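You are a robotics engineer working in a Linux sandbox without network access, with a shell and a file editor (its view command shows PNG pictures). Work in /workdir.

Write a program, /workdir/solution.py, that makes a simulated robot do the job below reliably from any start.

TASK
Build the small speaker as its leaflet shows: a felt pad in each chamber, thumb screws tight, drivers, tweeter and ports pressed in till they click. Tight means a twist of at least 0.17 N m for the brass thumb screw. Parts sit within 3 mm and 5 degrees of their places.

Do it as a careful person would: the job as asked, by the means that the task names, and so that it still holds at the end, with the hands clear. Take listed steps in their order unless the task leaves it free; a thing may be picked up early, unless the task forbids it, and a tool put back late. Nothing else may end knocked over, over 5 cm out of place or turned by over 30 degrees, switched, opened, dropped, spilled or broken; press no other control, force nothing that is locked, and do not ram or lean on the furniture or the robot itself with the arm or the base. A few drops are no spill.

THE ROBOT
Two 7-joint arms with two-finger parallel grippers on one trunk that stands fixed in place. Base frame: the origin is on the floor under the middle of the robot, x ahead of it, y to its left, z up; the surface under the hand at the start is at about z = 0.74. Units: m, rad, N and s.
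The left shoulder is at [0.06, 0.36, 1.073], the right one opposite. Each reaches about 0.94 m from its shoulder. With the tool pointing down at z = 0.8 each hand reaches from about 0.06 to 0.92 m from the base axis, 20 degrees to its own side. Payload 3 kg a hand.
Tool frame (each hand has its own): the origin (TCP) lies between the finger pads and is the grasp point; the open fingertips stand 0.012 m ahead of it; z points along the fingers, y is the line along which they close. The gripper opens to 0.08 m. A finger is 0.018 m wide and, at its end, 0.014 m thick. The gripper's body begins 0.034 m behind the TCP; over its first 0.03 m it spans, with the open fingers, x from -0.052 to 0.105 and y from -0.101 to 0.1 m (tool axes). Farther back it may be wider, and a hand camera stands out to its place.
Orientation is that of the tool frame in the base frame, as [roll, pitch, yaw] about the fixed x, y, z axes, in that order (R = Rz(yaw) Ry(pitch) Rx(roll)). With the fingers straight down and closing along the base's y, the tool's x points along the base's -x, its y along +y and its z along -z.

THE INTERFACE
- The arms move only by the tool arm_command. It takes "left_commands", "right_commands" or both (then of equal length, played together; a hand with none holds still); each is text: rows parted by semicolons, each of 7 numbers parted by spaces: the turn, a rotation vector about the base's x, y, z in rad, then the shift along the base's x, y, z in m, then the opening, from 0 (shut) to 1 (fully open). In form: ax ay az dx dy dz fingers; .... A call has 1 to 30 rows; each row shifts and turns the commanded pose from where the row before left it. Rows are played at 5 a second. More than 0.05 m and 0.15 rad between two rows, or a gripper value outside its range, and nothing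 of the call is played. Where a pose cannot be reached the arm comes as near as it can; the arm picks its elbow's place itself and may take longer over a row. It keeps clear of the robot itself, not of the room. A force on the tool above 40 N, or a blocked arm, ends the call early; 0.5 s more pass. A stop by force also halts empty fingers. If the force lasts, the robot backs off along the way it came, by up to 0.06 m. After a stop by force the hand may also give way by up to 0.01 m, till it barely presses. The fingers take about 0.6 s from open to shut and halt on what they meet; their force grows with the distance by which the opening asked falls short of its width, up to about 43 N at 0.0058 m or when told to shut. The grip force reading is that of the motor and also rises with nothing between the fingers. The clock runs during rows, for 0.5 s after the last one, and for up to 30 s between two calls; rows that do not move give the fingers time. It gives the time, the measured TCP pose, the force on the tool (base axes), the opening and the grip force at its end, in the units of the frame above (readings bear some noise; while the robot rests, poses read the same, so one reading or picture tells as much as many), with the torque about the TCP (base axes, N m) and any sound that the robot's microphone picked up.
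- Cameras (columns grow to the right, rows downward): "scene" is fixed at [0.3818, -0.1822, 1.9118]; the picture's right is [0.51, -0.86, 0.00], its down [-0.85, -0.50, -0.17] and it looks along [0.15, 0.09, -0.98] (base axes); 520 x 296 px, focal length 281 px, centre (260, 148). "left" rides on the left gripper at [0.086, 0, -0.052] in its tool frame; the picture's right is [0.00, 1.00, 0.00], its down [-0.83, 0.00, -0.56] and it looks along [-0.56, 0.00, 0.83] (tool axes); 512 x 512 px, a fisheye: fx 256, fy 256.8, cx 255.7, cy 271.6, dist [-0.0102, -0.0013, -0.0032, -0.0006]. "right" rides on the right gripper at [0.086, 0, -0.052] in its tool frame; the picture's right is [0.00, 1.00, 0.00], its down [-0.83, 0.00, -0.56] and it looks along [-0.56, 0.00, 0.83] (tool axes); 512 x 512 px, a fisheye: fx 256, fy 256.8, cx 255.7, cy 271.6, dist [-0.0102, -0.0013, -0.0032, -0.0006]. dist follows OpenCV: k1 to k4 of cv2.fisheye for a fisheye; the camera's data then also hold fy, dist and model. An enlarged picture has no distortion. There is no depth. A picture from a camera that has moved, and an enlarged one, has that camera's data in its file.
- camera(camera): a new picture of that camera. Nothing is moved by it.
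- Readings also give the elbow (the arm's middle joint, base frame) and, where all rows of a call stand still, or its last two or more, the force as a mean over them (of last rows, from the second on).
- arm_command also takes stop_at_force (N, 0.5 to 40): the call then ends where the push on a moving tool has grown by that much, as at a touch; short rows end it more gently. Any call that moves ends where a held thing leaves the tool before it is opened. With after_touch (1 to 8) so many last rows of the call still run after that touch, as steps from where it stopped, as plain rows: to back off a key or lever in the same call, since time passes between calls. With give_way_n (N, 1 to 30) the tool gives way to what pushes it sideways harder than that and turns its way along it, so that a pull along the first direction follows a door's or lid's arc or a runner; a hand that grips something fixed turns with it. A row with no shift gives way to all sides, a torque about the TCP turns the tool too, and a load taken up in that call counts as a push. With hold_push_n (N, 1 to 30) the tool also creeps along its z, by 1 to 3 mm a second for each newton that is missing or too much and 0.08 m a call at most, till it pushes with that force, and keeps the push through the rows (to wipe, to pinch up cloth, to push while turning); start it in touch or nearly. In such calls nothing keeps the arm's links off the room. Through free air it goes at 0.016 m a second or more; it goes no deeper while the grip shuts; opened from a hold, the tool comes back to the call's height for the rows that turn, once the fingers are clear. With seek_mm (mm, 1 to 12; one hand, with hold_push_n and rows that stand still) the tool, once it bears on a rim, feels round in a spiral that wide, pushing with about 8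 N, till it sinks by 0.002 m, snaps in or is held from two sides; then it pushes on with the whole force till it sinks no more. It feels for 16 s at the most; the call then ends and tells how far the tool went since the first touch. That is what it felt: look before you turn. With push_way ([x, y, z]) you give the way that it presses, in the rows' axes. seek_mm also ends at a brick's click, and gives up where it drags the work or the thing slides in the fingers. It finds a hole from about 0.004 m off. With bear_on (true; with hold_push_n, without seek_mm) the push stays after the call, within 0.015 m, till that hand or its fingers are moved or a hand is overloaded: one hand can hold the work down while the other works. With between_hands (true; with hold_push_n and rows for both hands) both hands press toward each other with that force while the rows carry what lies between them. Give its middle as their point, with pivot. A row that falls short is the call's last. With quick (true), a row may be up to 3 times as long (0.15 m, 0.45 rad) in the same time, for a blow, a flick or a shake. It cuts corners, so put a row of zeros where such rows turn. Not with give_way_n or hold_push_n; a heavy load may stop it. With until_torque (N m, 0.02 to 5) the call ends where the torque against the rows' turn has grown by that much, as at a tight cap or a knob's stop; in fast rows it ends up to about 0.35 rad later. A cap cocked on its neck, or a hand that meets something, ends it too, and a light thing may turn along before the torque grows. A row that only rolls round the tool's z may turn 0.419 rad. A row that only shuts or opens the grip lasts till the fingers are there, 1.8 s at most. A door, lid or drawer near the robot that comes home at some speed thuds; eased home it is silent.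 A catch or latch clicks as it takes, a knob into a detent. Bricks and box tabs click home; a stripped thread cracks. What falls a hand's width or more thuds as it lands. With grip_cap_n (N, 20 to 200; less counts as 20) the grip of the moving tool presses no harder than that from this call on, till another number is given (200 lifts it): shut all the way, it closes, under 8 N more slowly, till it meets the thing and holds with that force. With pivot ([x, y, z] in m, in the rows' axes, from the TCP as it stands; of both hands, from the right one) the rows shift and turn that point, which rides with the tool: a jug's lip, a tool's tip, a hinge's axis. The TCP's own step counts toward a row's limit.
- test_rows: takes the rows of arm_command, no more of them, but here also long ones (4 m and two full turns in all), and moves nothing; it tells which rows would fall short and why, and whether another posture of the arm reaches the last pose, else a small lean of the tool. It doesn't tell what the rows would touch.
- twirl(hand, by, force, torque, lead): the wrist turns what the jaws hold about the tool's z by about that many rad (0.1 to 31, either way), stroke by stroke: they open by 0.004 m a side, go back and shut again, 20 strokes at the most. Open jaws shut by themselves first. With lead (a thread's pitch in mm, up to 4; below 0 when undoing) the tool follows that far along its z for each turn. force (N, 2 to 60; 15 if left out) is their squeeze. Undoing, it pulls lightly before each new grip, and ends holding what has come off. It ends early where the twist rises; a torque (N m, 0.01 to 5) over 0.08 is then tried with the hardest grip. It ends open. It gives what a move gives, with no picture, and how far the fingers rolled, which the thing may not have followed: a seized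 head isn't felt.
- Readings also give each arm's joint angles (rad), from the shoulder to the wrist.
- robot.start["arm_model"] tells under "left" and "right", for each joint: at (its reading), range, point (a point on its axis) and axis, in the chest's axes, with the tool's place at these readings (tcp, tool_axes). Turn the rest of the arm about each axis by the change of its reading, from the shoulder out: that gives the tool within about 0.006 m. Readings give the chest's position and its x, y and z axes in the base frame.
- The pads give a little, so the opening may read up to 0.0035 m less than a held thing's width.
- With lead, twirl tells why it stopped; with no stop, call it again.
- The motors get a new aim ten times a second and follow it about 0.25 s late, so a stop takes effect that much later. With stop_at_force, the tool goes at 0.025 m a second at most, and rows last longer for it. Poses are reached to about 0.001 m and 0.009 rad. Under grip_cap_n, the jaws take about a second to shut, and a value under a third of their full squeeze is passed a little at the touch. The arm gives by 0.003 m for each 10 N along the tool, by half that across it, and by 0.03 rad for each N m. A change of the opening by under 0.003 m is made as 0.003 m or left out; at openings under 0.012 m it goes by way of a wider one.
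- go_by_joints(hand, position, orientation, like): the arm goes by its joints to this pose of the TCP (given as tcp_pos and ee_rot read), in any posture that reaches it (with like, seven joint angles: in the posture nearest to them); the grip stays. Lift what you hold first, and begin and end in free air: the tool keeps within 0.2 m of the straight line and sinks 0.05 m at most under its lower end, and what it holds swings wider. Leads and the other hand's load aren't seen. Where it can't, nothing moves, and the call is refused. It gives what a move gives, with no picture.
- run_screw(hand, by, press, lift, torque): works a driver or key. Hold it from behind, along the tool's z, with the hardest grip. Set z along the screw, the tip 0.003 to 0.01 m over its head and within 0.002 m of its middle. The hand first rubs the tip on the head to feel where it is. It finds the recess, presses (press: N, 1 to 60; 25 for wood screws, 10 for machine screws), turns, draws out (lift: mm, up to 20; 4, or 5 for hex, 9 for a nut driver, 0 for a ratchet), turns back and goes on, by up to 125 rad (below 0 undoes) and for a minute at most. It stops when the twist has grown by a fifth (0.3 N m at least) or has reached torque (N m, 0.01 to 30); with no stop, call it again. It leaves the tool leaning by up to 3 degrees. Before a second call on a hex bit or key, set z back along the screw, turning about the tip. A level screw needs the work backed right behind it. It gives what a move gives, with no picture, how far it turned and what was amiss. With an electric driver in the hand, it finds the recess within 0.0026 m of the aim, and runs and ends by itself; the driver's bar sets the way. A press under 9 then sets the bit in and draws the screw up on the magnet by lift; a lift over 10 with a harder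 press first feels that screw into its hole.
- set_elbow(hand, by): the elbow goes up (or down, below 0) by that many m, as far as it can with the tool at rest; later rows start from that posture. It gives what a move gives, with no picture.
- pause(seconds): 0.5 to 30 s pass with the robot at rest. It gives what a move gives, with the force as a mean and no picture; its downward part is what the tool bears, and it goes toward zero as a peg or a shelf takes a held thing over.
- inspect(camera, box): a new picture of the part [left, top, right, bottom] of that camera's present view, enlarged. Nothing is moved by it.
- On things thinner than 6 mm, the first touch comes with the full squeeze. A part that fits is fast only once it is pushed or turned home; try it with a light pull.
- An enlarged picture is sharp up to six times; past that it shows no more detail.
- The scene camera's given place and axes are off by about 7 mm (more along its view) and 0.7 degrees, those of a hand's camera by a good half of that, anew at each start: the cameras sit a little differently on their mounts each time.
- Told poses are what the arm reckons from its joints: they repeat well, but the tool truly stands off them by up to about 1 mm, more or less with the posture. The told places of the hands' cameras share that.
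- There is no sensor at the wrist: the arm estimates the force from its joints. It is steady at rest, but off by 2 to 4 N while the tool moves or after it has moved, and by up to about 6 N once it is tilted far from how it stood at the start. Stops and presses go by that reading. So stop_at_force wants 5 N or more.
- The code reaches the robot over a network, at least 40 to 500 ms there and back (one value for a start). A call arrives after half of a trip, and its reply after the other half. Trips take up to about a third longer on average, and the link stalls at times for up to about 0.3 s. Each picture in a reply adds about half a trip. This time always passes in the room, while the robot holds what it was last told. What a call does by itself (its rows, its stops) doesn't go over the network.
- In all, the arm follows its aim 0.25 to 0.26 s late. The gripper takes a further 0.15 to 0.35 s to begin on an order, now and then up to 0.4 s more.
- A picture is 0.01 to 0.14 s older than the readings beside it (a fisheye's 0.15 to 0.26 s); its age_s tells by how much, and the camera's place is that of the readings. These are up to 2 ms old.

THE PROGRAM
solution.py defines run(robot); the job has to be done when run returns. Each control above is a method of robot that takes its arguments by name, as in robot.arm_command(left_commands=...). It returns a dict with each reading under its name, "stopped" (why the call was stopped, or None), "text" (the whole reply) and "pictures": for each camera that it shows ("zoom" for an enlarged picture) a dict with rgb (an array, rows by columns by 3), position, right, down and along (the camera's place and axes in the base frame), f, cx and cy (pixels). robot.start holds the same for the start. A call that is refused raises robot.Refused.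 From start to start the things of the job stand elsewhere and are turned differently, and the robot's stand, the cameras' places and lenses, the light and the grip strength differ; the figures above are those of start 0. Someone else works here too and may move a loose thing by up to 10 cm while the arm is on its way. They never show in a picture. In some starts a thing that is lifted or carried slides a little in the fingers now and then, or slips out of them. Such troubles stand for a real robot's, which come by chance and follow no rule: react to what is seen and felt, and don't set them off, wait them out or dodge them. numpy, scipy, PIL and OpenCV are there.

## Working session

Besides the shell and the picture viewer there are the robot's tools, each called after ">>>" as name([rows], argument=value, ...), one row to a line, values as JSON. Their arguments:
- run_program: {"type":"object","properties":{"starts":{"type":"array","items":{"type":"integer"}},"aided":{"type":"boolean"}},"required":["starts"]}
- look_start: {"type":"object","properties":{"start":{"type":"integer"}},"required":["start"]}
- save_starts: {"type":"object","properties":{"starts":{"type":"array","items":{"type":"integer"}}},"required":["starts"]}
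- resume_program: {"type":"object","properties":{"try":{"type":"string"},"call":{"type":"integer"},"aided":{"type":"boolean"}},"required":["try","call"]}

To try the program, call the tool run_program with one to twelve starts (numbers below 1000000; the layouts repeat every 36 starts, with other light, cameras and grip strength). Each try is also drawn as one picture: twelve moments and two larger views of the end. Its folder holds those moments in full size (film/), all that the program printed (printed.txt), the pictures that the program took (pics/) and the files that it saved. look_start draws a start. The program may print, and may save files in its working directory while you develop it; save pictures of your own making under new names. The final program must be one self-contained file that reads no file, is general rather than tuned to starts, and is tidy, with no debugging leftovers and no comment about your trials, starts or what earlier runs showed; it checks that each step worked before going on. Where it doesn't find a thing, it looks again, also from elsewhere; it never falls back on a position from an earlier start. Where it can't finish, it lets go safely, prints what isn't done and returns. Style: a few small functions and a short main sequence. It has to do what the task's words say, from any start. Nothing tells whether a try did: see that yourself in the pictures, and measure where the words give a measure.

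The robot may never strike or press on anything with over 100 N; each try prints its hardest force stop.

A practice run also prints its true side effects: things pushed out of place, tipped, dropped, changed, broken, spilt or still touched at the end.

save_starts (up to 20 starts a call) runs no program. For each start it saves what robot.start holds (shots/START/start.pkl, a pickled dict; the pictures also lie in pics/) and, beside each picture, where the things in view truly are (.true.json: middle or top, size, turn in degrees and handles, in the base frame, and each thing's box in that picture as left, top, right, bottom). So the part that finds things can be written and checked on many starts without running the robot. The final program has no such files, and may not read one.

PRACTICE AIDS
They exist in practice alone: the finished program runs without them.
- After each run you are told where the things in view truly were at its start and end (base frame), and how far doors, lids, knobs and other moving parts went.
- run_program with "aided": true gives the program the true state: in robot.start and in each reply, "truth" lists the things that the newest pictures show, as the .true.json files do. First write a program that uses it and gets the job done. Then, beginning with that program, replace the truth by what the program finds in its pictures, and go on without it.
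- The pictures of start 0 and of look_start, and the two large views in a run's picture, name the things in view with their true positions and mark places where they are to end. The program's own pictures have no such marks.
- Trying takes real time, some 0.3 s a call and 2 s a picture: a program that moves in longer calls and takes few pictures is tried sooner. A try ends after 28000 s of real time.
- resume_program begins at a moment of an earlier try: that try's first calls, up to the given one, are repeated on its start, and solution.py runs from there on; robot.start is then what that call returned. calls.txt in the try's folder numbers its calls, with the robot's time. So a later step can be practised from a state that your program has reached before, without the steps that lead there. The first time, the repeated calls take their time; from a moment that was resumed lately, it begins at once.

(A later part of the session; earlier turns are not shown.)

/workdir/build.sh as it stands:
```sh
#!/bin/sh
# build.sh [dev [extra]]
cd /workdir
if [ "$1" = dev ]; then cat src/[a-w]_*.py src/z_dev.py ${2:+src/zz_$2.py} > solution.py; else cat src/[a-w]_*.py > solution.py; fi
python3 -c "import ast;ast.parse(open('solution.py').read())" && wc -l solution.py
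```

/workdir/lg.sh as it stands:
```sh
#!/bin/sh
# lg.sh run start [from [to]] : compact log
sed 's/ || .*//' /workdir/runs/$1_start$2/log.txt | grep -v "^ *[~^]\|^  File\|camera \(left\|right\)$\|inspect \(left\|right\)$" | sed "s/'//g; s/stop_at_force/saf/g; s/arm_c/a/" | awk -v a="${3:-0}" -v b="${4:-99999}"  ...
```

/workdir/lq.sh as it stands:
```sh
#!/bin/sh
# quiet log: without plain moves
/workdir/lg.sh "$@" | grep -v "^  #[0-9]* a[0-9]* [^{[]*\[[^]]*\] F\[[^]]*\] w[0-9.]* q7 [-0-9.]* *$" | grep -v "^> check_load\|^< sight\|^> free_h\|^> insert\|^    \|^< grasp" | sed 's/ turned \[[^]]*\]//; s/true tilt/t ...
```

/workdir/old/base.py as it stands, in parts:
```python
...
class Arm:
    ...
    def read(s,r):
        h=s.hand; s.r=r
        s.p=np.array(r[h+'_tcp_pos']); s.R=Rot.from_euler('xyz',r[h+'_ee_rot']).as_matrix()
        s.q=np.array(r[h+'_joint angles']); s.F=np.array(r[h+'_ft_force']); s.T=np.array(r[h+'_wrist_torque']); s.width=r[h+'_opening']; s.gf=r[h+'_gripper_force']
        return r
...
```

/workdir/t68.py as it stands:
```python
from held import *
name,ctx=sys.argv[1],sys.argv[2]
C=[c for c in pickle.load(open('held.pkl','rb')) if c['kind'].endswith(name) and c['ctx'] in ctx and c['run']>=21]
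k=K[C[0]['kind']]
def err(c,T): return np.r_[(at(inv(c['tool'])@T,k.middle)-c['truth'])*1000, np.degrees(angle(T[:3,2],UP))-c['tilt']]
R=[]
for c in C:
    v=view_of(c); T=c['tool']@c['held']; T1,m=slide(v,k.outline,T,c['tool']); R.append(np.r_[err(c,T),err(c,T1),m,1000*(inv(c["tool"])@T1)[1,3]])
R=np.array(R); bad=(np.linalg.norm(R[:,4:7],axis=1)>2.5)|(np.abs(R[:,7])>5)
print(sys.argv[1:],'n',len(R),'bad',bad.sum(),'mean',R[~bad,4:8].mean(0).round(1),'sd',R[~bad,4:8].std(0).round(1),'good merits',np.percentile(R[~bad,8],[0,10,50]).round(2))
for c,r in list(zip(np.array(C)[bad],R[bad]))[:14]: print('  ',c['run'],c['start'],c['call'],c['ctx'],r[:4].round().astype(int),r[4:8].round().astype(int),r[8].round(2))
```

```bash
cd /workdir && sed -i 's/^for c,r in list(zip(np.array(C)\[bad\],R\[bad\]))\[:14\]/bad\&=R[:,8]>0.55; print("bad accepted",bad.sum(),"good rejected",(~bad\&(R[:,8]<=0.55)).sum())\nfor c,r in list(zip(np.array(C)[bad],R[bad]))[:14]/' t68.py && (python3 t68.py screw I > o1.txt & python3 t68.py screw H > o2.txt; wait); cat o1.txt o2.txt; grep -A4 "fit hover thumb" runs/022_start0/log.txt | cut -c1-200 | sed -n 6,16p
```

```text
['screw', 'I'] n 62 bad 10 mean [-0.9  0.1 -0.6  0.1] sd [0.7 0.7 0.5 0.7] good merits [0.59 0.77 0.86]
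bad accepted 7 good rejected 3
   21 6 279 I [-6 -1  6 -3] [-3  0  1  3] 0.66
   22 0 305 I [-1  1 -2 -1] [-3  1  0 -1] 0.77
   22 0 367 I [ 1  2 -1 -1] [-2  0 -3  7] 0.76
   22 1 384 I [-3  1  0 -1] [-2 -1  1  0] 0.89
   22 12 409 I [ -7   1   3 -17] [-2  1  1  4] 0.69
   22 12 416 I [-2  1  2 -3] [-3  1  2 -3] 0.73
   22 4 225 I [-6  0  5 -1] [-2  1  0  0] 0.71
['screw', 'H'] n 52 bad 45 mean [-0.2  1.1 -0.6 -1.5] sd [0.6 0.8 0.5 1.2] good merits [0.38 0.4  0.55]
bad accepted 1 good rejected 48
   22 1 368 H [-1  0  1  0] [ 2  1 -2  3] 0.59
--
  fit hover thumb screw merit 0.87 moved [ 5.6 -0.9 -0. ] turned [0. 0. 0.] [err [-3.2 -8.9 -5.1] true tilt 68 yaw 14.0]
> free_hands 
  #260 arm_c3 t805.4 L p[0.6006,0.1409,0.959] F[-0.3,0.3,1.3] w0.0703 q7 1.377   || [0.606, 0.243, -0.229, 2.063, 0.077, 0.843, 1.377] || rot[-3.142, -0.003, -2.096] g0.1 M[-0.22, 0.06, -0.08]
< finished 0s False
> fetch ===== thumb screw (3 to go) after call 260
--
  fit hover thumb screw merit 0.83 moved [-12.1  24.3   0.1] turned [ 0. -0. -0.] [err [-4.3  9.2 -4.7] true tilt 67 yaw 78.0]
> free_hands 
  #289 arm_c3 t866.3 R p[0.6754,-0.125,0.9625] F[0.2,-1.5,-2.1] w0.0703 q7 0.503   || [-0.003, 0.476, 0.421, 1.74, -0.225, 0.972, 0.503] || rot[3.138, 0.0, 3.141] g0.0 M[0.12, 0.01, 0.06]
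< finished 1s False
```

```bash
cd /workdir && ./build.sh dev && rm -rf src_024 && cp -r src src_024 && python3 -c "
import os; os.chdir('/tmp'); exec(open('/workdir/solution.py').read()); print('ok')"
```

```text
1759 solution.py
ok
```

>>> run_program(starts=[1,4,9,14,15,3,5,6,7,8,13,17], aided=true)

```text
start 1: the program ran to its end; ended at 2178 s after 636 calls; force stops 1, the hardest at 40 N; side effects: none; picture: runs/024_start1/film.png
truly, at the start (base frame, m): small speaker cabinet middle [0.553, 0.112, 0.79], turned -162.0 degrees; window brace middle [0.606, 0.349, 0.787], turned -97.0 degrees; window brace middle [0.657, 0.343, 0.787], turned -97.0 degrees; felt pad middle [0.759, 0.305, 0.75], turned -159.0 degrees; felt pad middle [0.853, 0.384, 0.75], turned -62.0 degrees; felt pad middle [0.866, 0.266, 0.75], turned -42.0 degrees; small baffle middle [0.848, 0.047, 0.768], turned -88.0 degrees; brass thumb screw middle [0.748, -0.105, 0.751], turned 123.0 degrees; brass thumb screw middle [0.439, -0.343, 0.751], turned -126.0 degrees; brass thumb screw middle [0.658, -0.139, 0.751], turned -169.0 degrees; brass thumb screw middle [0.657, -0.051, 0.751], turned -39.0 degrees; cone driver middle [0.468, -0.085, 0.762], turned 80.0 degrees; cone driver middle [0.578, -0.165, 0.762], turned -33.0 degrees; dome tweeter middle [0.776, -0.441, 0.753], turned -174.0 degrees; port tube middle [0.877, -0.416, 0.755], turned -70.0 degrees; port tube middle [0.544, -0.303, 0.755], turned 97.0 degrees
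truly, at the end (base frame, m): small speaker cabinet middle [0.544, 0.121, 0.79], turned -165.0 degrees; small baffle middle [0.545, 0.122, 0.834], turned 15.0 degrees; brass thumb screw middle [0.682, 0.115, 0.839], turned 97.0 degrees; brass thumb screw middle [0.407, 0.127, 0.839], turned -126.0 degrees; brass thumb screw middle [0.428, 0.047, 0.839], turned -25.0 degrees; brass thumb screw middle [0.661, 0.194, 0.839], turned 128.0 degrees; cone driver middle [0.617, 0.14, 0.827], turned -145.0 degrees; cone driver middle [0.473, 0.103, 0.827], turned 161.0 degrees; dome tweeter middle [0.545, 0.122, 0.836], turned -176.0 degrees; port tube middle [0.422, 0.089, 0.824], turned -120.0 degrees; port tube middle [0.668, 0.154, 0.824], turned 30.0 degrees
Trying again, as the felt pad is no longer there.
Trying again, as the thumb screw slipped out.
Trying again, as the tweeter has shifted in the fingers.
Trying again, as the grip on the tweeter failed.
The speaker is built.

start 4: the program ran to its end; ended at 2039 s after 543 calls; force stops 1, the hardest at 40 N; side effects: none; picture: runs/024_start4/film.png
truly, at the start (base frame, m): small speaker cabinet middle [0.596, 0.073, 0.79], turned -89.0 degrees; window brace middle [0.502, 0.322, 0.787], turned -86.0 degrees; window brace middle [0.554, 0.326, 0.787], turned -86.0 degrees; felt pad middle [0.408, 0.002, 0.75], turned 175.0 degrees; felt pad middle [0.895, 0.315, 0.75], turned -74.0 degrees; felt pad middle [0.747, 0.312, 0.75], turned -124.0 degrees; small baffle middle [0.75, 0.04, 0.768], turned -90.0 degrees; brass thumb screw middle [0.556, -0.269, 0.751], turned -6.0 degrees; brass thumb screw middle [0.636, -0.238, 0.751], turned 172.0 degrees; brass thumb screw middle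 [0.321, -0.253, 0.751], turned -67.0 degrees; brass thumb screw middle [0.708, -0.146, 0.751], turned -27.0 degrees; cone driver middle [0.473, -0.21, 0.762], turned -144.0 degrees; cone driver middle [0.702, -0.454, 0.762], turned -9.0 degrees; dome tweeter middle [0.567, -0.163, 0.753], turned -3.0 degrees; port tube middle [0.463, -0.372, 0.755], turned -130.0 degrees; port tube middle [0.797, -0.171, 0.755], turned 81.0 degrees
truly, at the end (base frame, m): small speaker cabinet middle [0.591, 0.079, 0.79], turned -85.0 degrees; small baffle middle [0.59, 0.079, 0.834], turned 95.0 degrees; brass thumb screw middle [0.62, 0.213, 0.839], turned 174.0 degrees; brass thumb screw middle [0.539, 0.206, 0.839], turned -177.0 degrees; brass thumb screw middle [0.561, -0.055, 0.839], turned 34.0 degrees; brass thumb screw middle [0.643, -0.049, 0.839], turned 33.0 degrees; cone driver middle [0.597, 0.005, 0.827], turned 161.0 degrees; cone driver middle [0.584, 0.152, 0.827], turned 132.0 degrees; dome tweeter middle [0.59, 0.079, 0.836], turned -118.0 degrees; port tube middle [0.58, 0.205, 0.824], turned -22.0 degrees; port tube middle [0.601, -0.048, 0.824], turned -87.0 degrees
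The speaker is built.

start 9: the program ran to its end; ended at 2016 s after 579 calls; force stops 1, the hardest at 40 N; side effects: none; picture: runs/024_start9/film.png
truly, at the start (base frame, m): small speaker cabinet middle [0.541, 0.081, 0.79], turned -35.0 degrees; window brace middle [0.608, 0.315, 0.787], turned -91.0 degrees; window brace middle [0.66, 0.315, 0.787], turned -91.0 degrees; felt pad middle [0.77, 0.361, 0.75], turned 62.0 degrees; felt pad middle [0.439, 0.337, 0.75], turned 35.0 degrees; felt pad middle [0.913, 0.358, 0.75], turned 45.0 degrees; small baffle middle [0.802, 0.069, 0.768], turned -92.0 degrees; brass thumb screw middle [0.891, -0.369, 0.751], turned -58.0 degrees; brass thumb screw middle [0.83, -0.123, 0.751], turned 77.0 degrees; brass thumb screw middle [0.648, -0.286, 0.751], turned 75.0 degrees; brass thumb screw middle [0.647, -0.349, 0.751], turned 1.0 degrees; cone driver middle [0.645, -0.13, 0.762], turned -111.0 degrees; cone driver middle [0.887, -0.246, 0.762], turned -21.0 degrees; dome tweeter middle [0.514, -0.4, 0.753], turned 49.0 degrees; port tube middle [0.469, -0.211, 0.755], turned -121.0 degrees; port tube middle [0.57, -0.252, 0.755], turned 35.0 degrees
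truly, at the end (base frame, m): small speaker cabinet middle [0.535, 0.08, 0.79], turned -36.0 degrees; small baffle middle [0.535, 0.08, 0.834], turned -36.0 degrees; brass thumb screw middle [0.665, 0.036, 0.839], turned 79.0 degrees; brass thumb screw middle [0.617, -0.03, 0.839], turned 2.0 degrees; brass thumb screw middle [0.404, 0.123, 0.839], turned -97.0 degrees; brass thumb screw middle [0.452, 0.189, 0.839], turned -171.0 degrees; cone driver middle [0.595, 0.037, 0.827], turned -116.0 degrees; cone driver middle [0.475, 0.123, 0.827], turned 123.0 degrees; dome tweeter middle [0.535, 0.08, 0.836], turned 73.0 degrees; port tube middle [0.432, 0.155, 0.824], turned 116.0 degrees; port tube middle [0.637, 0.006, 0.824], turned -50.0 degrees
Trying again, as the brace slipped out.
The speaker is built.

start 14: the program ran to its end; ended at 2051 s after 583 calls; force stops 1, the hardest at 40 N; side effects: none; picture: runs/024_start14/film.png
truly, at the start (base frame, m): small speaker cabinet middle [0.593, 0.066, 0.79], turned -93.0 degrees; window brace middle [0.54, 0.327, 0.787], turned -105.0 degrees; window brace middle [0.59, 0.313, 0.787], turned -105.0 degrees; felt pad middle [0.724, 0.255, 0.75], turned 171.0 degrees; felt pad middle [0.426, 0.083, 0.75], turned 113.0 degrees; felt pad middle [0.72, 0.404, 0.75], turned 48.0 degrees; small baffle middle [0.75, 0.04, 0.768], turned -90.0 degrees; brass thumb screw middle [0.565, -0.164, 0.751], turned -177.0 degrees; brass thumb screw middle [0.414, -0.152, 0.751], turned -65.0 degrees; brass thumb screw middle [0.839, -0.218, 0.751], turned -117.0 degrees; brass thumb screw middle [0.793, -0.151, 0.751], turned -28.0 degrees; cone driver middle [0.443, -0.031, 0.762], turned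 -38.0 degrees; cone driver middle [0.495, -0.358, 0.762], turned -139.0 degrees; dome tweeter middle [0.625, -0.29, 0.753], turned 6.0 degrees; port tube middle [0.512, -0.27, 0.755], turned -143.0 degrees; port tube middle [0.825, -0.349, 0.755], turned 114.0 degrees
truly, at the end (base frame, m): small speaker cabinet middle [0.588, 0.06, 0.79], turned -93.0 degrees; small baffle middle [0.589, 0.06, 0.834], turned 87.0 degrees; brass thumb screw middle [0.54, -0.069, 0.839], turned 0.0 degrees; brass thumb screw middle [0.553, 0.193, 0.839], turned 174.0 degrees; brass thumb screw middle [0.622, -0.073, 0.839], turned 57.0 degrees; brass thumb screw middle [0.635, 0.189, 0.839], turned 148.0 degrees; cone driver middle [0.592, 0.133, 0.827], turned 34.0 degrees; cone driver middle [0.585, -0.014, 0.827], turned -171.0 degrees; dome tweeter middle [0.589, 0.06, 0.836], turned 63.0 degrees; port tube middle [0.595, 0.186, 0.824], turned 9.0 degrees; port tube middle [0.582, -0.067, 0.824], turned -12.0 degrees
The speaker is built.

start 15: the program ran to its end; ended at 865 s after 261 calls; force stops 0; side effects: none; picture: runs/024_start15/film.png
truly, at the start (base frame, m): small speaker cabinet middle [0.596, 0.055, 0.79], turned -91.0 degrees; window brace middle [0.421, 0.295, 0.787], turned -101.0 degrees; window brace middle [0.472, 0.285, 0.787], turned -101.0 degrees; felt pad middle [0.597, 0.29, 0.75], turned 65.0 degrees; felt pad middle [0.696, 0.291, 0.75], turned 52.0 degrees; felt pad middle [0.736, 0.393, 0.75], turned -159.0 degrees; small baffle middle [0.75, 0.04, 0.768], turned -90.0 degrees; brass thumb screw middle [0.632, -0.22, 0.751], turned -140.0 degrees; brass thumb screw middle [0.877, -0.285, 0.751], turned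 50.0 degrees; brass thumb screw middle [0.473, -0.012, 0.751], turned 42.0 degrees; brass thumb screw middle [0.488, -0.231, 0.751], turned 49.0 degrees; cone driver middle [0.393, -0.017, 0.762], turned 68.0 degrees; cone driver middle [0.407, -0.294, 0.762], turned -59.0 degrees; dome tweeter middle [0.558, -0.423, 0.753], turned 41.0 degrees; port tube middle [0.693, -0.154, 0.755], turned 6.0 degrees; port tube middle [0.608, -0.325, 0.755], turned -61.0 degrees
truly, at the end (base frame, m): small speaker cabinet middle [0.589, 0.047, 0.79], turned -92.0 degrees; window brace middle [0.591, 0.086, 0.787], turned 178.0 degrees; window brace middle [0.588, 0.009, 0.787], turned 178.0 degrees; felt pad middle [0.593, 0.135, 0.759], turned 162.0 degrees; felt pad middle [0.586, 0.048, 0.759], turned 133.0 degrees; felt pad middle [0.585, -0.038, 0.759], turned 160.0 degrees; small baffle middle [0.588, 0.047, 0.834], turned 88.0 degrees; brass thumb screw middle [0.632, -0.22, 0.751], turned -140.0 degrees; brass thumb screw middle [0.877, -0.285, 0.751], turned 50.0 degrees; brass thumb screw middle [0.473, -0.012, 0.751], turned 42.0 degrees; brass thumb screw middle [0.488, -0.231, 0.751], turned 49.0 degrees; cone driver middle [0.393, -0.017, 0.762], turned 68.0 degrees; cone driver middle [0.407, -0.294, 0.762], turned -59.0 degrees; dome tweeter middle [0.558, -0.423, 0.753], turned 41.0 degrees; port tube middle [0.694, -0.156, 0.755], turned -39.0 degrees; port tube middle [0.608, -0.325, 0.755], turned -61.0 degrees
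Trying again, as the baffle is not in its seat.
Not finished, as no loose baffle was found. Still to fit: 1 x baffle, 4 x thumb screw, 2 x driver, 1 x tweeter, 2 x port.

start 3: the program ran to its end; ended at 1985 s after 560 calls; force stops 0; side effects: none; picture: runs/024_start3/film.png
truly, at the start (base frame, m): small speaker cabinet middle [0.507, 0.142, 0.79], turned 2.0 degrees; window brace middle [0.496, 0.369, 0.787], turned -118.0 degrees; window brace middle [0.542, 0.345, 0.787], turned -118.0 degrees; felt pad middle [0.7, 0.407, 0.75], turned -94.0 degrees; felt pad middle [0.735, 0.249, 0.75], turned 15.0 degrees; felt pad middle [0.802, 0.343, 0.75], turned 17.0 degrees; small baffle middle [0.754, 0.03, 0.768], turned -89.0 degrees; brass thumb screw middle [0.56, -0.052, 0.751], turned 157.0 degrees; brass thumb screw middle [0.407, -0.019, 0.751], turned -68.0 degrees; brass thumb screw middle [0.619, -0.094, 0.751], turned 104.0 degrees; brass thumb screw middle [0.795, -0.16, 0.751], turned -167.0 degrees; cone driver middle [0.41, -0.144, 0.762], turned 72.0 degrees; cone driver middle [0.469, -0.401, 0.762], turned -87.0 degrees; dome tweeter middle [0.568, -0.314, 0.753], turned 51.0 degrees; port tube middle [0.642, -0.017, 0.755], turned -22.0 degrees; port tube middle [0.862, -0.214, 0.755], turned 3.0 degrees
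truly, at the end (base frame, m): small speaker cabinet middle [0.5, 0.14, 0.79], turned 2.0 degrees; small baffle middle [0.5, 0.139, 0.834], turned 2.0 degrees; brass thumb screw middle [0.368, 0.175, 0.839], turned -84.0 degrees; brass thumb screw middle [0.63, 0.186, 0.839], turned 118.0 degrees; brass thumb screw middle [0.371, 0.093, 0.839], turned -33.0 degrees; brass thumb screw middle [0.633, 0.104, 0.839], turned 107.0 degrees; cone driver middle [0.574, 0.142, 0.827], turned 74.0 degrees; cone driver middle [0.426, 0.136, 0.827], turned 126.0 degrees; dome tweeter middle [0.5, 0.139, 0.836], turned 53.0 degrees; port tube middle [0.373, 0.134, 0.824], turned -58.0 degrees; port tube middle [0.626, 0.144, 0.824], turned -40.0 degrees
Trying again, as the driver is no longer there.
The speaker is built.

start 5: the program ran to its end; ended at 2322 s after 598 calls; force stops 1, the hardest at 40 N; side effects: none; picture: runs/024_start5/film.png
truly, at the start (base frame, m): small speaker cabinet middle [0.429, 0.011, 0.79], turned 4.0 degrees; window brace middle [0.577, 0.366, 0.787], turned -96.0 degrees; window brace middle [0.629, 0.36, 0.787], turned -96.0 degrees; felt pad middle [0.812, 0.397, 0.75], turned 178.0 degrees; felt pad middle [0.49, 0.17, 0.75], turned -88.0 degrees; felt pad middle [0.756, 0.289, 0.75], turned 147.0 degrees; small baffle middle [0.728, 0.076, 0.768], turned -84.0 degrees; brass thumb screw middle [0.843, -0.222, 0.751], turned 18.0 degrees; brass thumb screw middle [0.384, -0.373, 0.751], turned 111.0 degrees; brass thumb screw middle [0.645, -0.333, 0.751], turned -83.0 degrees; brass thumb screw middle [0.79, -0.138, 0.751], turned -63.0 degrees; cone driver middle [0.486, -0.253, 0.762], turned 139.0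 degrees; cone driver middle [0.614, -0.141, 0.762], turned 74.0 degrees; dome tweeter middle [0.564, -0.435, 0.753], turned -87.0 degrees; port tube middle [0.743, -0.438, 0.755], turned -76.0 degrees; port tube middle [0.712, -0.139, 0.755], turned -16.0 degrees
truly, at the end (base frame, m): small speaker cabinet middle [0.419, 0.013, 0.79], turned 2.0 degrees; small baffle middle [0.419, 0.014, 0.834], turned -178.0 degrees; brass thumb screw middle [0.548, 0.058, 0.839], turned 119.0 degrees; brass thumb screw middle [0.289, -0.032, 0.839], turned -41.0 degrees; brass thumb screw middle [0.286, 0.05, 0.839], turned -82.0 degrees; brass thumb screw middle [0.551, -0.023, 0.839], turned 31.0 degrees; cone driver middle [0.345, 0.011, 0.827], turned -38.0 degrees; cone driver middle [0.493, 0.016, 0.827], turned 91.0 degrees; dome tweeter middle [0.419, 0.014, 0.836], turned -41.0 degrees; port tube middle [0.292, 0.01, 0.824], turned -74.0 degrees; port tube middle [0.546, 0.018, 0.824], turned -27.0 degrees
Trying again, as the thumb screw is not in its seat.
Trying again, as the thumb screw is stuck.
Trying again, as the hand met something on its way to the thumb screw.
The speaker is built.

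start 6: the program ran to its end; ended at 2137 s after 608 calls; force stops 2, the hardest at 40 N; side effects: none; picture: runs/024_start6/film.png
truly, at the start (base frame, m): small speaker cabinet middle [0.449, 0.057, 0.79], turned 134.0 degrees; window brace middle [0.535, 0.327, 0.787], turned -77.0 degrees; window brace middle [0.586, 0.339, 0.787], turned -77.0 degrees; felt pad middle [0.869, 0.345, 0.75], turned -161.0 degrees; felt pad middle [0.763, 0.433, 0.75], turned 65.0 degrees; felt pad middle [0.725, 0.308, 0.75], turned 119.0 degrees; small baffle middle [0.75, 0.04, 0.768], turned -90.0 degrees; brass thumb screw middle [0.65, -0.053, 0.751], turned 156.0 degrees; brass thumb screw middle [0.643, -0.156, 0.751], turned 53.0 degrees; brass thumb screw middle [0.475, -0.188, 0.751], turned -13.0 degrees; brass thumb screw middle [0.719, -0.445, 0.751], turned 15.0 degrees; cone driver middle [0.553, -0.212, 0.762], turned 104.0 degrees; cone driver middle [0.442, -0.326, 0.762], turned 110.0 degrees; dome tweeter middle [0.545, -0.425, 0.753], turned 99.0 degrees; port tube middle [0.848, -0.231, 0.755], turned -2.0 degrees; port tube middle [0.544, -0.332, 0.755], turned -103.0 degrees
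truly, at the end (base frame, m): small speaker cabinet middle [0.446, 0.057, 0.79], turned 133.0 degrees; small baffle middle [0.446, 0.058, 0.834], turned -47.0 degrees; brass thumb screw middle [0.327, 0.126, 0.839], turned -91.0 degrees; brass thumb screw middle [0.387, 0.181, 0.839], turned -140.0 degrees; brass thumb screw middle [0.565, -0.011, 0.839], turned 43.0 degrees; brass thumb screw middle [0.504, -0.067, 0.839], turned 27.0 degrees; cone driver middle [0.496, 0.003, 0.827], turned 73.0 degrees; cone driver middle [0.396, 0.112, 0.827], turned -118.0 degrees; dome tweeter middle [0.446, 0.058, 0.836], turned 81.0 degrees; port tube middle [0.36, 0.151, 0.824], turned -93.0 degrees; port tube middle [0.532, -0.036, 0.824], turned 26.0 degrees
Trying again, as the grip on the thumb screw failed.
The speaker is built.

start 7: the program ran to its end; ended at 2083 s after 583 calls; force stops 1, the hardest at 40 N; side effects: none; picture: runs/024_start7/film.png
truly, at the start (base frame, m): small speaker cabinet middle [0.434, 0.112, 0.79], turned -174.0 degrees; window brace middle [0.565, 0.359, 0.787], turned -112.0 degrees; window brace middle [0.613, 0.34, 0.787], turned -112.0 degrees; felt pad middle [0.894, 0.338, 0.75], turned -61.0 degrees; felt pad middle [0.433, 0.402, 0.75], turned 92.0 degrees; felt pad middle [0.739, 0.317, 0.75], turned -11.0 degrees; small baffle middle [0.75, 0.04, 0.768], turned -90.0 degrees; brass thumb screw middle [0.607, -0.33, 0.751], turned -2.0 degrees; brass thumb screw middle [0.739, -0.225, 0.764], turned -1.0 degrees; brass thumb screw middle [0.635, -0.209, 0.751], turned -111.0 degrees; brass thumb screw middle [0.789, -0.389, 0.751], turned -56.0 degrees; cone driver middle [0.441, -0.169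, 0.762], turned 129.0 degrees; cone driver middle [0.825, -0.3, 0.762], turned -9.0 degrees; dome tweeter middle [0.629, -0.058, 0.753], turned 10.0 degrees; port tube middle [0.455, -0.024, 0.755], turned -174.0 degrees; port tube middle [0.539, -0.271, 0.755], turned 86.0 degrees
truly, at the end (base frame, m): small speaker cabinet middle [0.434, 0.11, 0.79], turned -174.0 degrees; small baffle middle [0.435, 0.11, 0.834], turned -174.0 degrees; brass thumb screw middle [0.3, 0.138, 0.839], turned -85.0 degrees; brass thumb screw middle [0.569, 0.083, 0.839], turned 94.0 degrees; brass thumb screw middle [0.308, 0.056, 0.839], turned -53.0 degrees; brass thumb screw middle [0.56, 0.165, 0.839], turned 128.0 degrees; cone driver middle [0.508, 0.118, 0.827], turned 135.0 degrees; cone driver middle [0.361, 0.102, 0.827], turned 175.0 degrees; dome tweeter middle [0.435, 0.11, 0.836], turned 34.0 degrees; port tube middle [0.308, 0.096, 0.824], turned -69.0 degrees; port tube middle [0.561, 0.124, 0.824], turned 10.0 degrees
Trying again, as the thumb screw is no longer there.
Trying again, as the tweeter is not in its seat.
Trying again, as the tweeter may need only finishing.
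Trying again, as the tweeter is not in its seat.
Trying again, as the tweeter may need only finishing.
Trying again, as the tweeter is not in its seat.
Trying again, as the tweeter is stuck.
The speaker is built.

start 8: the program ran to its end; ended at 2000 s after 553 calls; force stops 1, the hardest at 40 N; side effects: none; picture: runs/024_start8/film.png
truly, at the start (base frame, m): small speaker cabinet middle [0.49, 0.104, 0.79], turned -2.0 degrees; window brace middle [0.415, 0.315, 0.787], turned -85.0 degrees; window brace middle [0.467, 0.319, 0.787], turned -85.0 degrees; felt pad middle [0.725, 0.213, 0.75], turned 117.0 degrees; felt pad middle [0.633, 0.381, 0.75], turned -107.0 degrees; felt pad middle [0.798, 0.351, 0.75], turned 86.0 degrees; small baffle middle [0.747, 0.0, 0.768], turned -95.0 degrees; brass thumb screw middle [0.882, -0.328, 0.751], turned -31.0 degrees; brass thumb screw middle [0.506, -0.009, 0.751], turned 40.0 degrees; brass thumb screw middle [0.57, -0.335, 0.751], turned -179.0 degrees; brass thumb screw middle [0.501, -0.093, 0.751], turned 159.0 degrees; cone driver middle [0.428, -0.091, 0.762], turned -90.0 degrees; cone driver middle [0.384, -0.297, 0.762], turned -129.0 degrees; dome tweeter middle [0.543, -0.467, 0.753], turned -23.0 degrees; port tube middle [0.564, -0.131, 0.755], turned -133.0 degrees; port tube middle [0.798, -0.249, 0.754], turned -12.0 degrees
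truly, at the end (base frame, m): small speaker cabinet middle [0.483, 0.108, 0.79], turned -3.0 degrees; small baffle middle [0.482, 0.109, 0.834], turned -3.0 degrees; brass thumb screw middle [0.615, 0.144, 0.839], turned 110.0 degrees; brass thumb screw middle [0.354, 0.155, 0.839], turned -118.0 degrees; brass thumb screw middle [0.35, 0.073, 0.839], turned -62.0 degrees; brass thumb screw middle [0.612, 0.062, 0.839], turned 84.0 degrees; cone driver middle [0.556, 0.106, 0.827], turned -92.0 degrees; cone driver middle [0.408, 0.113, 0.827], turned 49.0 degrees; dome tweeter middle [0.482, 0.109, 0.836], turned 33.0 degrees; port tube middle [0.355, 0.115, 0.824], turned -153.0 degrees; port tube middle [0.609, 0.104, 0.824], turned -17.0 degrees
The speaker is built.

start 13: the program ran to its end; ended at 2267 s after 626 calls; force stops 1, the hardest at 40 N; side effects: none; picture: runs/024_start13/film.png
truly, at the start (base frame, m): small speaker cabinet middle [0.58, -0.01, 0.79], turned -90.0 degrees; window brace middle [0.508, 0.287, 0.787], turned -96.0 degrees; window brace middle [0.56, 0.281, 0.787], turned -96.0 degrees; felt pad middle [0.849, 0.359, 0.75], turned -121.0 degrees; felt pad middle [0.426, 0.085, 0.75], turned 115.0 degrees; felt pad middle [0.742, 0.214, 0.75], turned 101.0 degrees; small baffle middle [0.754, -0.009, 0.768], turned -91.0 degrees; brass thumb screw middle [0.685, -0.46, 0.751], turned 29.0 degrees; brass thumb screw middle [0.637, -0.23, 0.751], turned 48.0 degrees; brass thumb screw middle [0.846, -0.396, 0.751], turned -5.0 degrees; brass thumb screw middle [0.374, -0.053, 0.751], turned 107.0 degrees; cone driver middle [0.554, -0.31, 0.762], turned -70.0 degrees; cone driver middle [0.395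, -0.283, 0.762], turned 40.0 degrees; dome tweeter middle [0.444, -0.394, 0.753], turned 9.0 degrees; port tube middle [0.86, -0.273, 0.755], turned 38.0 degrees; port tube middle [0.759, -0.203, 0.755], turned 155.0 degrees
truly, at the end (base frame, m): small speaker cabinet middle [0.57, -0.007, 0.79], turned -89.0 degrees; small baffle middle [0.57, -0.007, 0.834], turned 91.0 degrees; brass thumb screw middle [0.526, 0.123, 0.839], turned 173.0 degrees; brass thumb screw middle [0.613, -0.137, 0.839], turned 22.0 degrees; brass thumb screw middle [0.608, 0.124, 0.839], turned 156.0 degrees; brass thumb screw middle [0.531, -0.139, 0.839], turned 32.0 degrees; cone driver middle [0.571, -0.081, 0.827], turned -129.0 degrees; cone driver middle [0.568, 0.067, 0.827], turned 116.0 degrees; dome tweeter middle [0.57, -0.007, 0.836], turned -50.0 degrees; port tube middle [0.567, 0.12, 0.824], turned -37.0 degrees; port tube middle [0.572, -0.134, 0.824], turned 2.0 degrees
Trying again, as the thumb screw slipped out.
Trying again, as the thumb screw slipped out.
The speaker is built.

start 17: the program ran to its end; ended at 2567 s after 706 calls; force stops 1, the hardest at 40 N; side effects: none; picture: runs/024_start17/film.png
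truly, at the start (base frame, m): small speaker cabinet middle [0.569, 0.047, 0.79], turned -88.0 degrees; window brace middle [0.545, 0.313, 0.787], turned -95.0 degrees; window brace middle [0.596, 0.309, 0.787], turned -95.0 degrees; felt pad middle [0.706, 0.389, 0.75], turned -122.0 degrees; felt pad middle [0.827, 0.342, 0.75], turned -106.0 degrees; felt pad middle [0.721, 0.299, 0.75], turned -20.0 degrees; small baffle middle [0.728, 0.048, 0.768], turned -91.0 degrees; brass thumb screw middle [0.707, -0.143, 0.751], turned 138.0 degrees; brass thumb screw middle [0.575, -0.198, 0.751], turned 50.0 degrees; brass thumb screw middle [0.631, -0.227, 0.751], turned -156.0 degrees; brass thumb screw middle [0.797, -0.204, 0.751], turned -128.0 degrees; cone driver middle [0.422, -0.11, 0.762], turned -141.0 degrees; cone driver middle [0.546, -0.405, 0.762], turned -20.0 degrees; dome tweeter middle [0.332, -0.125, 0.753], turned -45.0 degrees; port tube middle [0.854, -0.267, 0.755], turned 154.0 degrees; port tube middle [0.607, -0.286, 0.755], turned -6.0 degrees
truly, at the end (base frame, m): small speaker cabinet middle [0.555, 0.061, 0.79], turned -86.0 degrees; small baffle middle [0.554, 0.062, 0.834], turned 94.0 degrees; brass thumb screw middle [0.505, 0.189, 0.839], turned -163.0 degrees; brass thumb screw middle [0.605, -0.067, 0.839], turned 67.0 degrees; brass thumb screw middle [0.523, -0.072, 0.839], turned 24.0 degrees; brass thumb screw middle [0.586, 0.195, 0.839], turned 165.0 degrees; cone driver middle [0.549, 0.135, 0.827], turned -137.0 degrees; cone driver middle [0.56, -0.012, 0.827], turned -45.0 degrees; dome tweeter middle [0.554, 0.062, 0.836], turned -86.0 degrees; port tube middle [0.563, -0.065, 0.824], turned -24.0 degrees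; port tube middle [0.545, 0.188, 0.824], turned 2.0 degrees
Trying again, as the thumb screw slipped out.
Trying again, as the tweeter slipped out.
Trying again, as the tweeter has shifted in the fingers.
Trying again, as the grip on the tweeter failed.
Trying again, as the tweeter is no longer there.
The speaker is built.
```

```bash
cd /workdir; grep -n "===== baffle" runs/024_start15/log.txt | head -3; W=200 ./lq.sh 024 15 165 215 | head -50
```

```text
224:> fetch ===== baffle (1 to go) after call 147
265:> fetch ===== baffle (1 to go) after call 173
  #167 a8 t501.8 L p[0.5943,0.0201,0.8486] F[-3.0,0.2,-3.2] w0.0339 q7 0.808 {saf: 8} [stopped in row 5 (left hand): TOUCH]
  #168 a2 t518.4 L p[0.5872,0.0139,0.841] F[4.5,-3.8,4.9] w0.0339 q7 0.815 {hold_push_n: 8,seek_mm: 4,push_way: [0,0,-1]} [the left tool went since the first touch: [-0.0074,-0.0061,-0.0008]]
< lower 0s True part [0.5877 0.0476 0.8395] target [0.5953 0.0537 0.84  ]
> finished [0. 0. 0.]
  fit hover baffle merit 0.25 moved [-3.1 -2.1  1.1] [err [4.1 4.6 1.1] tt 0 yaw 88.0]
< finished 0s False
> fetch ===== baffle (1 to go) after call 173
< search 7s baffle 0.27 [0.468 0.008 0.752] t0 | 0.26 [0.583 0.053 0.852] t0 | 0.18 [0.752 0.054 0.762] t2 | 0.11 [ 0.518 -0.079  0.752] t0 | 0.07 [0.593 0.178 0.853] t0 | 0.04 [ 0.588 -0.08   0.852] 
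> survey 
< search 18s baffle 0.78 [0.587 0.047 0.842] t1 | 0.19 [0.526 0.562 0.752] t0 | 0.12 [ 0.725 -0.21   0.777] t0 | 0.12 [ 0.579 -0.084  0.837] t0 | 0.11 [0.488 0.244 0.779] t0 | 0.11 [ 0.719 -0.008  0.7
< search 8s baffle 0.29 [ 0.455 -0.021  0.752] t0 | 0.23 [0.583 0.053 0.852] t0 | 0.18 [0.747 0.056 0.774] t0 | 0.03 [ 0.592 -0.095  0.852] t0
> survey 
```

```bash
cd /workdir && for s in 1 4 9 14 5 6 7 8 13 17; do echo "s$s"; ./lg.sh 024 $s | grep -B1 -i "overload\|40 N\|blocked\|too high\|above" | cut -c1-250 | head -4; done
```

```text
s1
< lower 2s True part [0.6746 0.1536 0.8646] target [0.6678 0.152  0.848 ]
  #559 a2 t1990.9 L p[0.6675,0.151,0.8699] F[-3.7,-0.9,5.3] w0.0442 q7 0.515  [stopped in row 1 (left hand): the force on the tool passed its limit at 40 N (the readings are from after the stop)]
s4
  #117 a10 t320.8 L p[0.4052,0.0007,0.7549] F[-0.5,-1.8,0.2] w0.0734 q7 1.581 {saf: 8} 
  #118 a2 t322.2 L p[0.4055,0.0005,0.7575] F[-0.8,1.2,5.8] w0.0371 q7 1.583  [stopped in row 2 (left hand): the force on the tool passed its limit at 40 N (the readings are from after the stop)]
s9
  #110 a10 t293.3 L p[0.4371,0.338,0.7556] F[-1.4,-3.0,-0.5] w0.0738 q7 -0.904 {saf: 8} 
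  #111 a2 t294.7 L p[0.4372,0.3374,0.7588] F[-2.0,-0.8,5.1] w0.0369 q7 -0.902  [stopped in row 2 (left hand): the force on the tool passed its limit at 40 N (the readings are from after the stop)]
s14
  #138 a14 t362.0 L p[0.4175,0.3214,0.7724] F[-0.2,-0.2,-0.6] w0.0371 q7 -0.967  
  #139 a9 t364.3 L p[0.4169,0.3211,0.7522] F[0.4,1.0,-0.5] w0.0371 q7 -0.998 {saf: 6} [stopped in row 9 (left hand): the force on the tool passed its limit at 40 N (the readings are from after the stop)]
s5
  #369 a2 t1497.6 R p[0.3834,-0.3703,0.7783] F[-0.1,-1.0,1.1] w0.0253 q7 0.887  
  #370 a10 t1501.3 R p[0.3819,-0.3519,0.7559] F[-0.7,-2.5,1.3] w0.0253 q7 0.96 {saf: 8} [the right forearm leant on something,up to 37 N,hardest press of base,trunk or arm so far: 37 N,stopped in row 10 (right hand): the arm was blocked (forearm on s
s6
  #99 a10 t275.9 L p[0.7245,0.3108,0.7559] F[1.4,0.9,-0.1] w0.0736 q7 0.11 {saf: 8} 
  #100 a2 t277.1 L p[0.7248,0.3109,0.7575] F[-0.2,1.8,2.4] w0.0384 q7 0.11  [stopped in row 2 (left hand): the force on the tool passed its limit at 40 N (the readings are from after the stop)]
--
  #504 a10 t1869.8 R p[0.4458,0.0581,0.8618] F[-6.2,-5.2,21.7] w0.0283 q7 1.136 {hold_push_n: 22} 
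s7
s8
  #551 a10 t1993.8 L p[0.354,0.1162,0.8621] F[-2.1,1.8,10.7] w0.0 q7 -1.084 {hold_push_n: 12} 
  #552 a10 t1994.9 L p[0.3542,0.1163,0.8613] F[2.3,-1.6,0.3] w0.0007 q7 -1.084 {hold_push_n: 22} [heard: snap,stopped in row 3 (left hand): the force on the tool passed its limit at 40 N (the readings are from after the stop)]
s13
  #308 a9 t1135.9 R p[0.4198,0.2813,0.756] F[-1.1,-2.4,5.9] w0.0221 q7 1.609 {saf: 6} 
  #309 a2 t1137.1 R p[0.4198,0.2812,0.7543] F[-0.4,0.2,3.5] w0.0469 q7 1.609  [stopped in row 1 (right hand): the force on the tool passed its limit at 40 N (the readings are from after the stop)]
s17
  #116 a10 t345.1 L p[0.7071,0.3892,0.7554] F[-0.4,-0.6,-0.9] w0.0741 q7 -0.073 {saf: 8} 
  #117 a2 t346.5 L p[0.7075,0.3896,0.7592] F[-1.6,-0.8,3.6] w0.0375 q7 -0.075  [stopped in row 2 (left hand): the force on the tool passed its limit at 40 N (the readings are from after the stop)]
```

```bash
cd /workdir && W=420 ./lg.sh 024 5 363 374 | grep -v "^< search"; grep "#370 " runs/024_start5/log.txt | sed 's/.* || \[/[/' ; grep "#369 " runs/024_start5/log.txt | cut -c1-250;  grep "< learn" runs/024_start5/log.txt | cut -c1-80; echo; grep -n "!!" runs/024_start5/log.txt runs/024_start7/log.txt | cut -c1-150
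```

```text
  #363 a7 t1483.6 R p[0.4806,-0.3038,0.9365] F[-0.3,-1.8,0.5] w0.0253 q7 -0.133  
  #365 a7 t1487.1 R p[0.4799,-0.4051,0.9362] F[-1.0,-2.1,0.4] w0.0253 q7 -0.323  
< locate 3s [ 0.3897 -0.3881  0.7505] yaw -46.0 tilt 90 [err [ 0.1 -0.6 -0.5] true tilt 90 yaw 111.0]
< plan 1s right final False w 0.005 lean 15 cam 111 meet [0.64 0.2  0.87] giver lean 43 cam -90 taker lean 43 cam 90
  #367 a17 t1495.3 R p[0.3857,-0.3756,0.8022] F[-0.3,-1.3,0.6] w0.0253 q7 0.784  
  fit pick thumb screw merit 0.93 moved [ 1.1 -1.5  0. ] turned [0. 0. 0.] [err [ 1.2 -2.1 -0.5] true tilt 90 yaw 111.0]
  #369 a2 t1497.6 R p[0.3834,-0.3703,0.7783] F[-0.1,-1.0,1.1] w0.0253 q7 0.887  
  #370 a10 t1501.3 R p[0.3819,-0.3519,0.7559] F[-0.7,-2.5,1.3] w0.0253 q7 0.96 {saf: 8} [the right forearm leant on something,up to 37 N,hardest press of base,trunk or arm so far: 37 N,stopped in row 10 (right hand): the arm was blocked (forearm on something outside)]
!! fetch: the hand met something on its way to the thumb screw
> free_hands 
  #371 a3 t1502.8 R p[0.3867,-0.3635,0.804] F[0.1,-2.7,1.0] w0.0253 q7 0.812  [hardest press of base,trunk or arm so far: 37 N]
> fetch ===== thumb screw (1 to go) after call 371
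  #372 a17 t1507.4 R p[0.4101,-0.3738,0.9384] F[-0.3,-1.0,1.5] w0.0253 q7 -0.452  [hardest press of base,trunk or arm so far: 37 N]
  #374 a7 t1511.0 R p[0.481,-0.3033,0.9379] F[0.0,-1.4,0.8] w0.0253 q7 -0.178  [hardest press of base,trunk or arm so far: 37 N]
[-0.759, 0.363, 0.62, 2.836, 0.082, 0.14, 0.96] || rot[-3.138, -0.257, 1.944] g0.0 M[0.17, -0.08, 0.12]
  #369 arm_c2 t1497.6 R p[0.3834,-0.3703,0.7783] F[-0.1,-1.0,1.1] w0.0253 q7 0.887   || [-0.93, 0.276, 0.759, 2.845, 0.138, 0.241, 0.887] || rot[-3.136, -0.264, 1.941] g0.0 M[-0.12, 0.0, 0.23]
< learn_bench 43s low [ 0.212 -0.558] blocks ['[0.7271 0.0757 0.7619] yaw 96.2 t

runs/024_start5/log.txt:528:!! fetch: the thumb screw is stuck
runs/024_start5/log.txt:559:!! fetch: the hand met something on its way to the thumb screw
runs/024_start7/log.txt:383:!! fetch: the thumb screw is no longer there
runs/024_start7/log.txt:659:!! fetch: the tweeter may need only finishing
runs/024_start7/log.txt:681:!! fetch: the tweeter may need only finishing
runs/024_start7/log.txt:713:!! fetch: the tweeter is stuck
```

```bash
cd /workdir && n=$(grep "===== tweeter" runs/024_start7/log.txt | head -1 | awk '{print $NF}'); W=190 ./lq.sh 024 7 $n $((n+62)) | grep -v "^< search\|fit sight\|go_by"
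```

```text
  #393 a10 t1592.7 R p[0.362,0.1018,0.8614] F[-2.6,-6.8,13.8] w0.0491 q7 -1.866 {hold_push_n: 12} [heard: snap]
< finished 0s True
> fetch ===== tweeter (1 to go) after call 393
< locate 25s [ 0.6298 -0.058   0.7665] yaw 0.0 tilt 0 [err [ 0.8 -0.   0.2] tt 0 yaw 10.0]
< plan 1s left final True w 0.046 lean 0 cam 165
  fit pick tweeter merit 0.97 moved [ 0.4 -0.4  0. ] [err [ 1.1 -0.4  0.2] tt 0 yaw 10.0]
  #405 a10 t1648.1 L p[0.6301,-0.0566,0.7665] F[1.5,1.0,3.1] w0.0656 q7 0.623 {saf: 8} 
  #407 a12 t1653.3 L p[0.6297,-0.0565,0.7967] F[0.1,2.1,0.3] w0.0443 q7 0.614 {saf: 15} 
< slide 3s merit 0.96 moved [-1.5  1.2 -0.5] turned 2
< check_load 3s True held [-0.003   0.0008 -0.0004] z [ 0.036 -0.004 -0.999] [err [2.2 0.1 0. ] tt 0 yaw 31.0]
  #412 a8 t1664.0 L p[0.4322,0.109,0.8663] F[0.3,-0.5,0.9] w0.0443 q7 0.747 {saf: 8} [stopped in row 3 (left hand): TOUCH]
  #413 a2 t1675.8 L p[0.4361,0.1093,0.853] F[-0.7,1.1,1.1] w0.0443 q7 0.831 {hold_push_n: 8,seek_mm: 4,push_way: [0,0,-1]} [the left tool went since the first touch: [0.0038,0.0003,-0.0133],
< slide 3s merit 0.96 moved [-0.5  0.  -0.4] turned 8
< check_load 3s True held [-0.0035  0.0008 -0.0008] z [-0.103 -0.004 -0.995] [err [1.9 0.6 0.5] tt 9 yaw 34.0]
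< lower 3s True part [0.4377 0.1098 0.8537] target [0.435  0.1089 0.8501]
> finished [0.   0.   0.01]
  fit hover tweeter merit 0.84 moved [ 4.4  1.2 -0. ] [err [ 5.   1.8 -3.1] tt 9 yaw 34.0]
< finished 0s False
> fetch ===== tweeter (1 to go) after call 419
< locate 6s [0.436  0.109  0.8541] yaw 0.0 tilt 0 [err [2.  0.  0.9] tt 9 yaw 34.0]
< plan 1s left final True w 0.046 lean 0 cam 180
!! fetch: the tweeter may need only finishing
> finished [0.   0.   0.01]
  fit hover tweeter merit 0.83 moved [ 4.1  0.1 -0. ] [err [ 4.9  0.7 -3.4] tt 9 yaw 34.0]
< finished 0s False
> fetch ===== tweeter (1 to go) after call 430
< locate 6s [0.4361 0.1092 0.8538] yaw 0.0 tilt 0 [err [2.1 0.2 0.6] tt 9 yaw 34.0]
< plan 1s left final True w 0.046 lean 0 cam -135
!! fetch: the tweeter may need only finishing
> finished [0.   0.   0.01]
  fit hover tweeter merit 0.83 moved [ 4.1  0.1 -0. ] [err [ 4.8  0.7 -3.4] tt 9 yaw 34.0]
< finished 0s False
> fetch ===== tweeter (1 to go) after call 441
< locate 6s [0.436  0.1092 0.8538] yaw 0.0 tilt 0 [err [2.  0.2 0.6] tt 9 yaw 34.0]
< plan 1s left final True w 0.046 lean 0 cam 180
  fit pick tweeter merit 0.85 moved [0.  0.8 0. ] [err [2.  0.9 0.6] tt 9 yaw 34.0]
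  #451 a10 t1747.1 L p[0.4372,0.1099,0.8543] F[0.7,-0.5,1.3] w0.0664 q7 0.696 {saf: 8} 
  #453 a12 t1750.3 L p[0.4372,0.1101,0.856] F[0.7,-0.1,1.6] w0.0443 q7 0.688 {saf: 5.5} [stopped in row 3 (left hand): TOUCH]
  #454 a2 t1751.4 L p[0.4375,0.1098,0.8549] F[-1.1,-2.0,0.4] w0.0443 q7 0.705 {saf: 8} 
!! fetch: the tweeter is stuck
```

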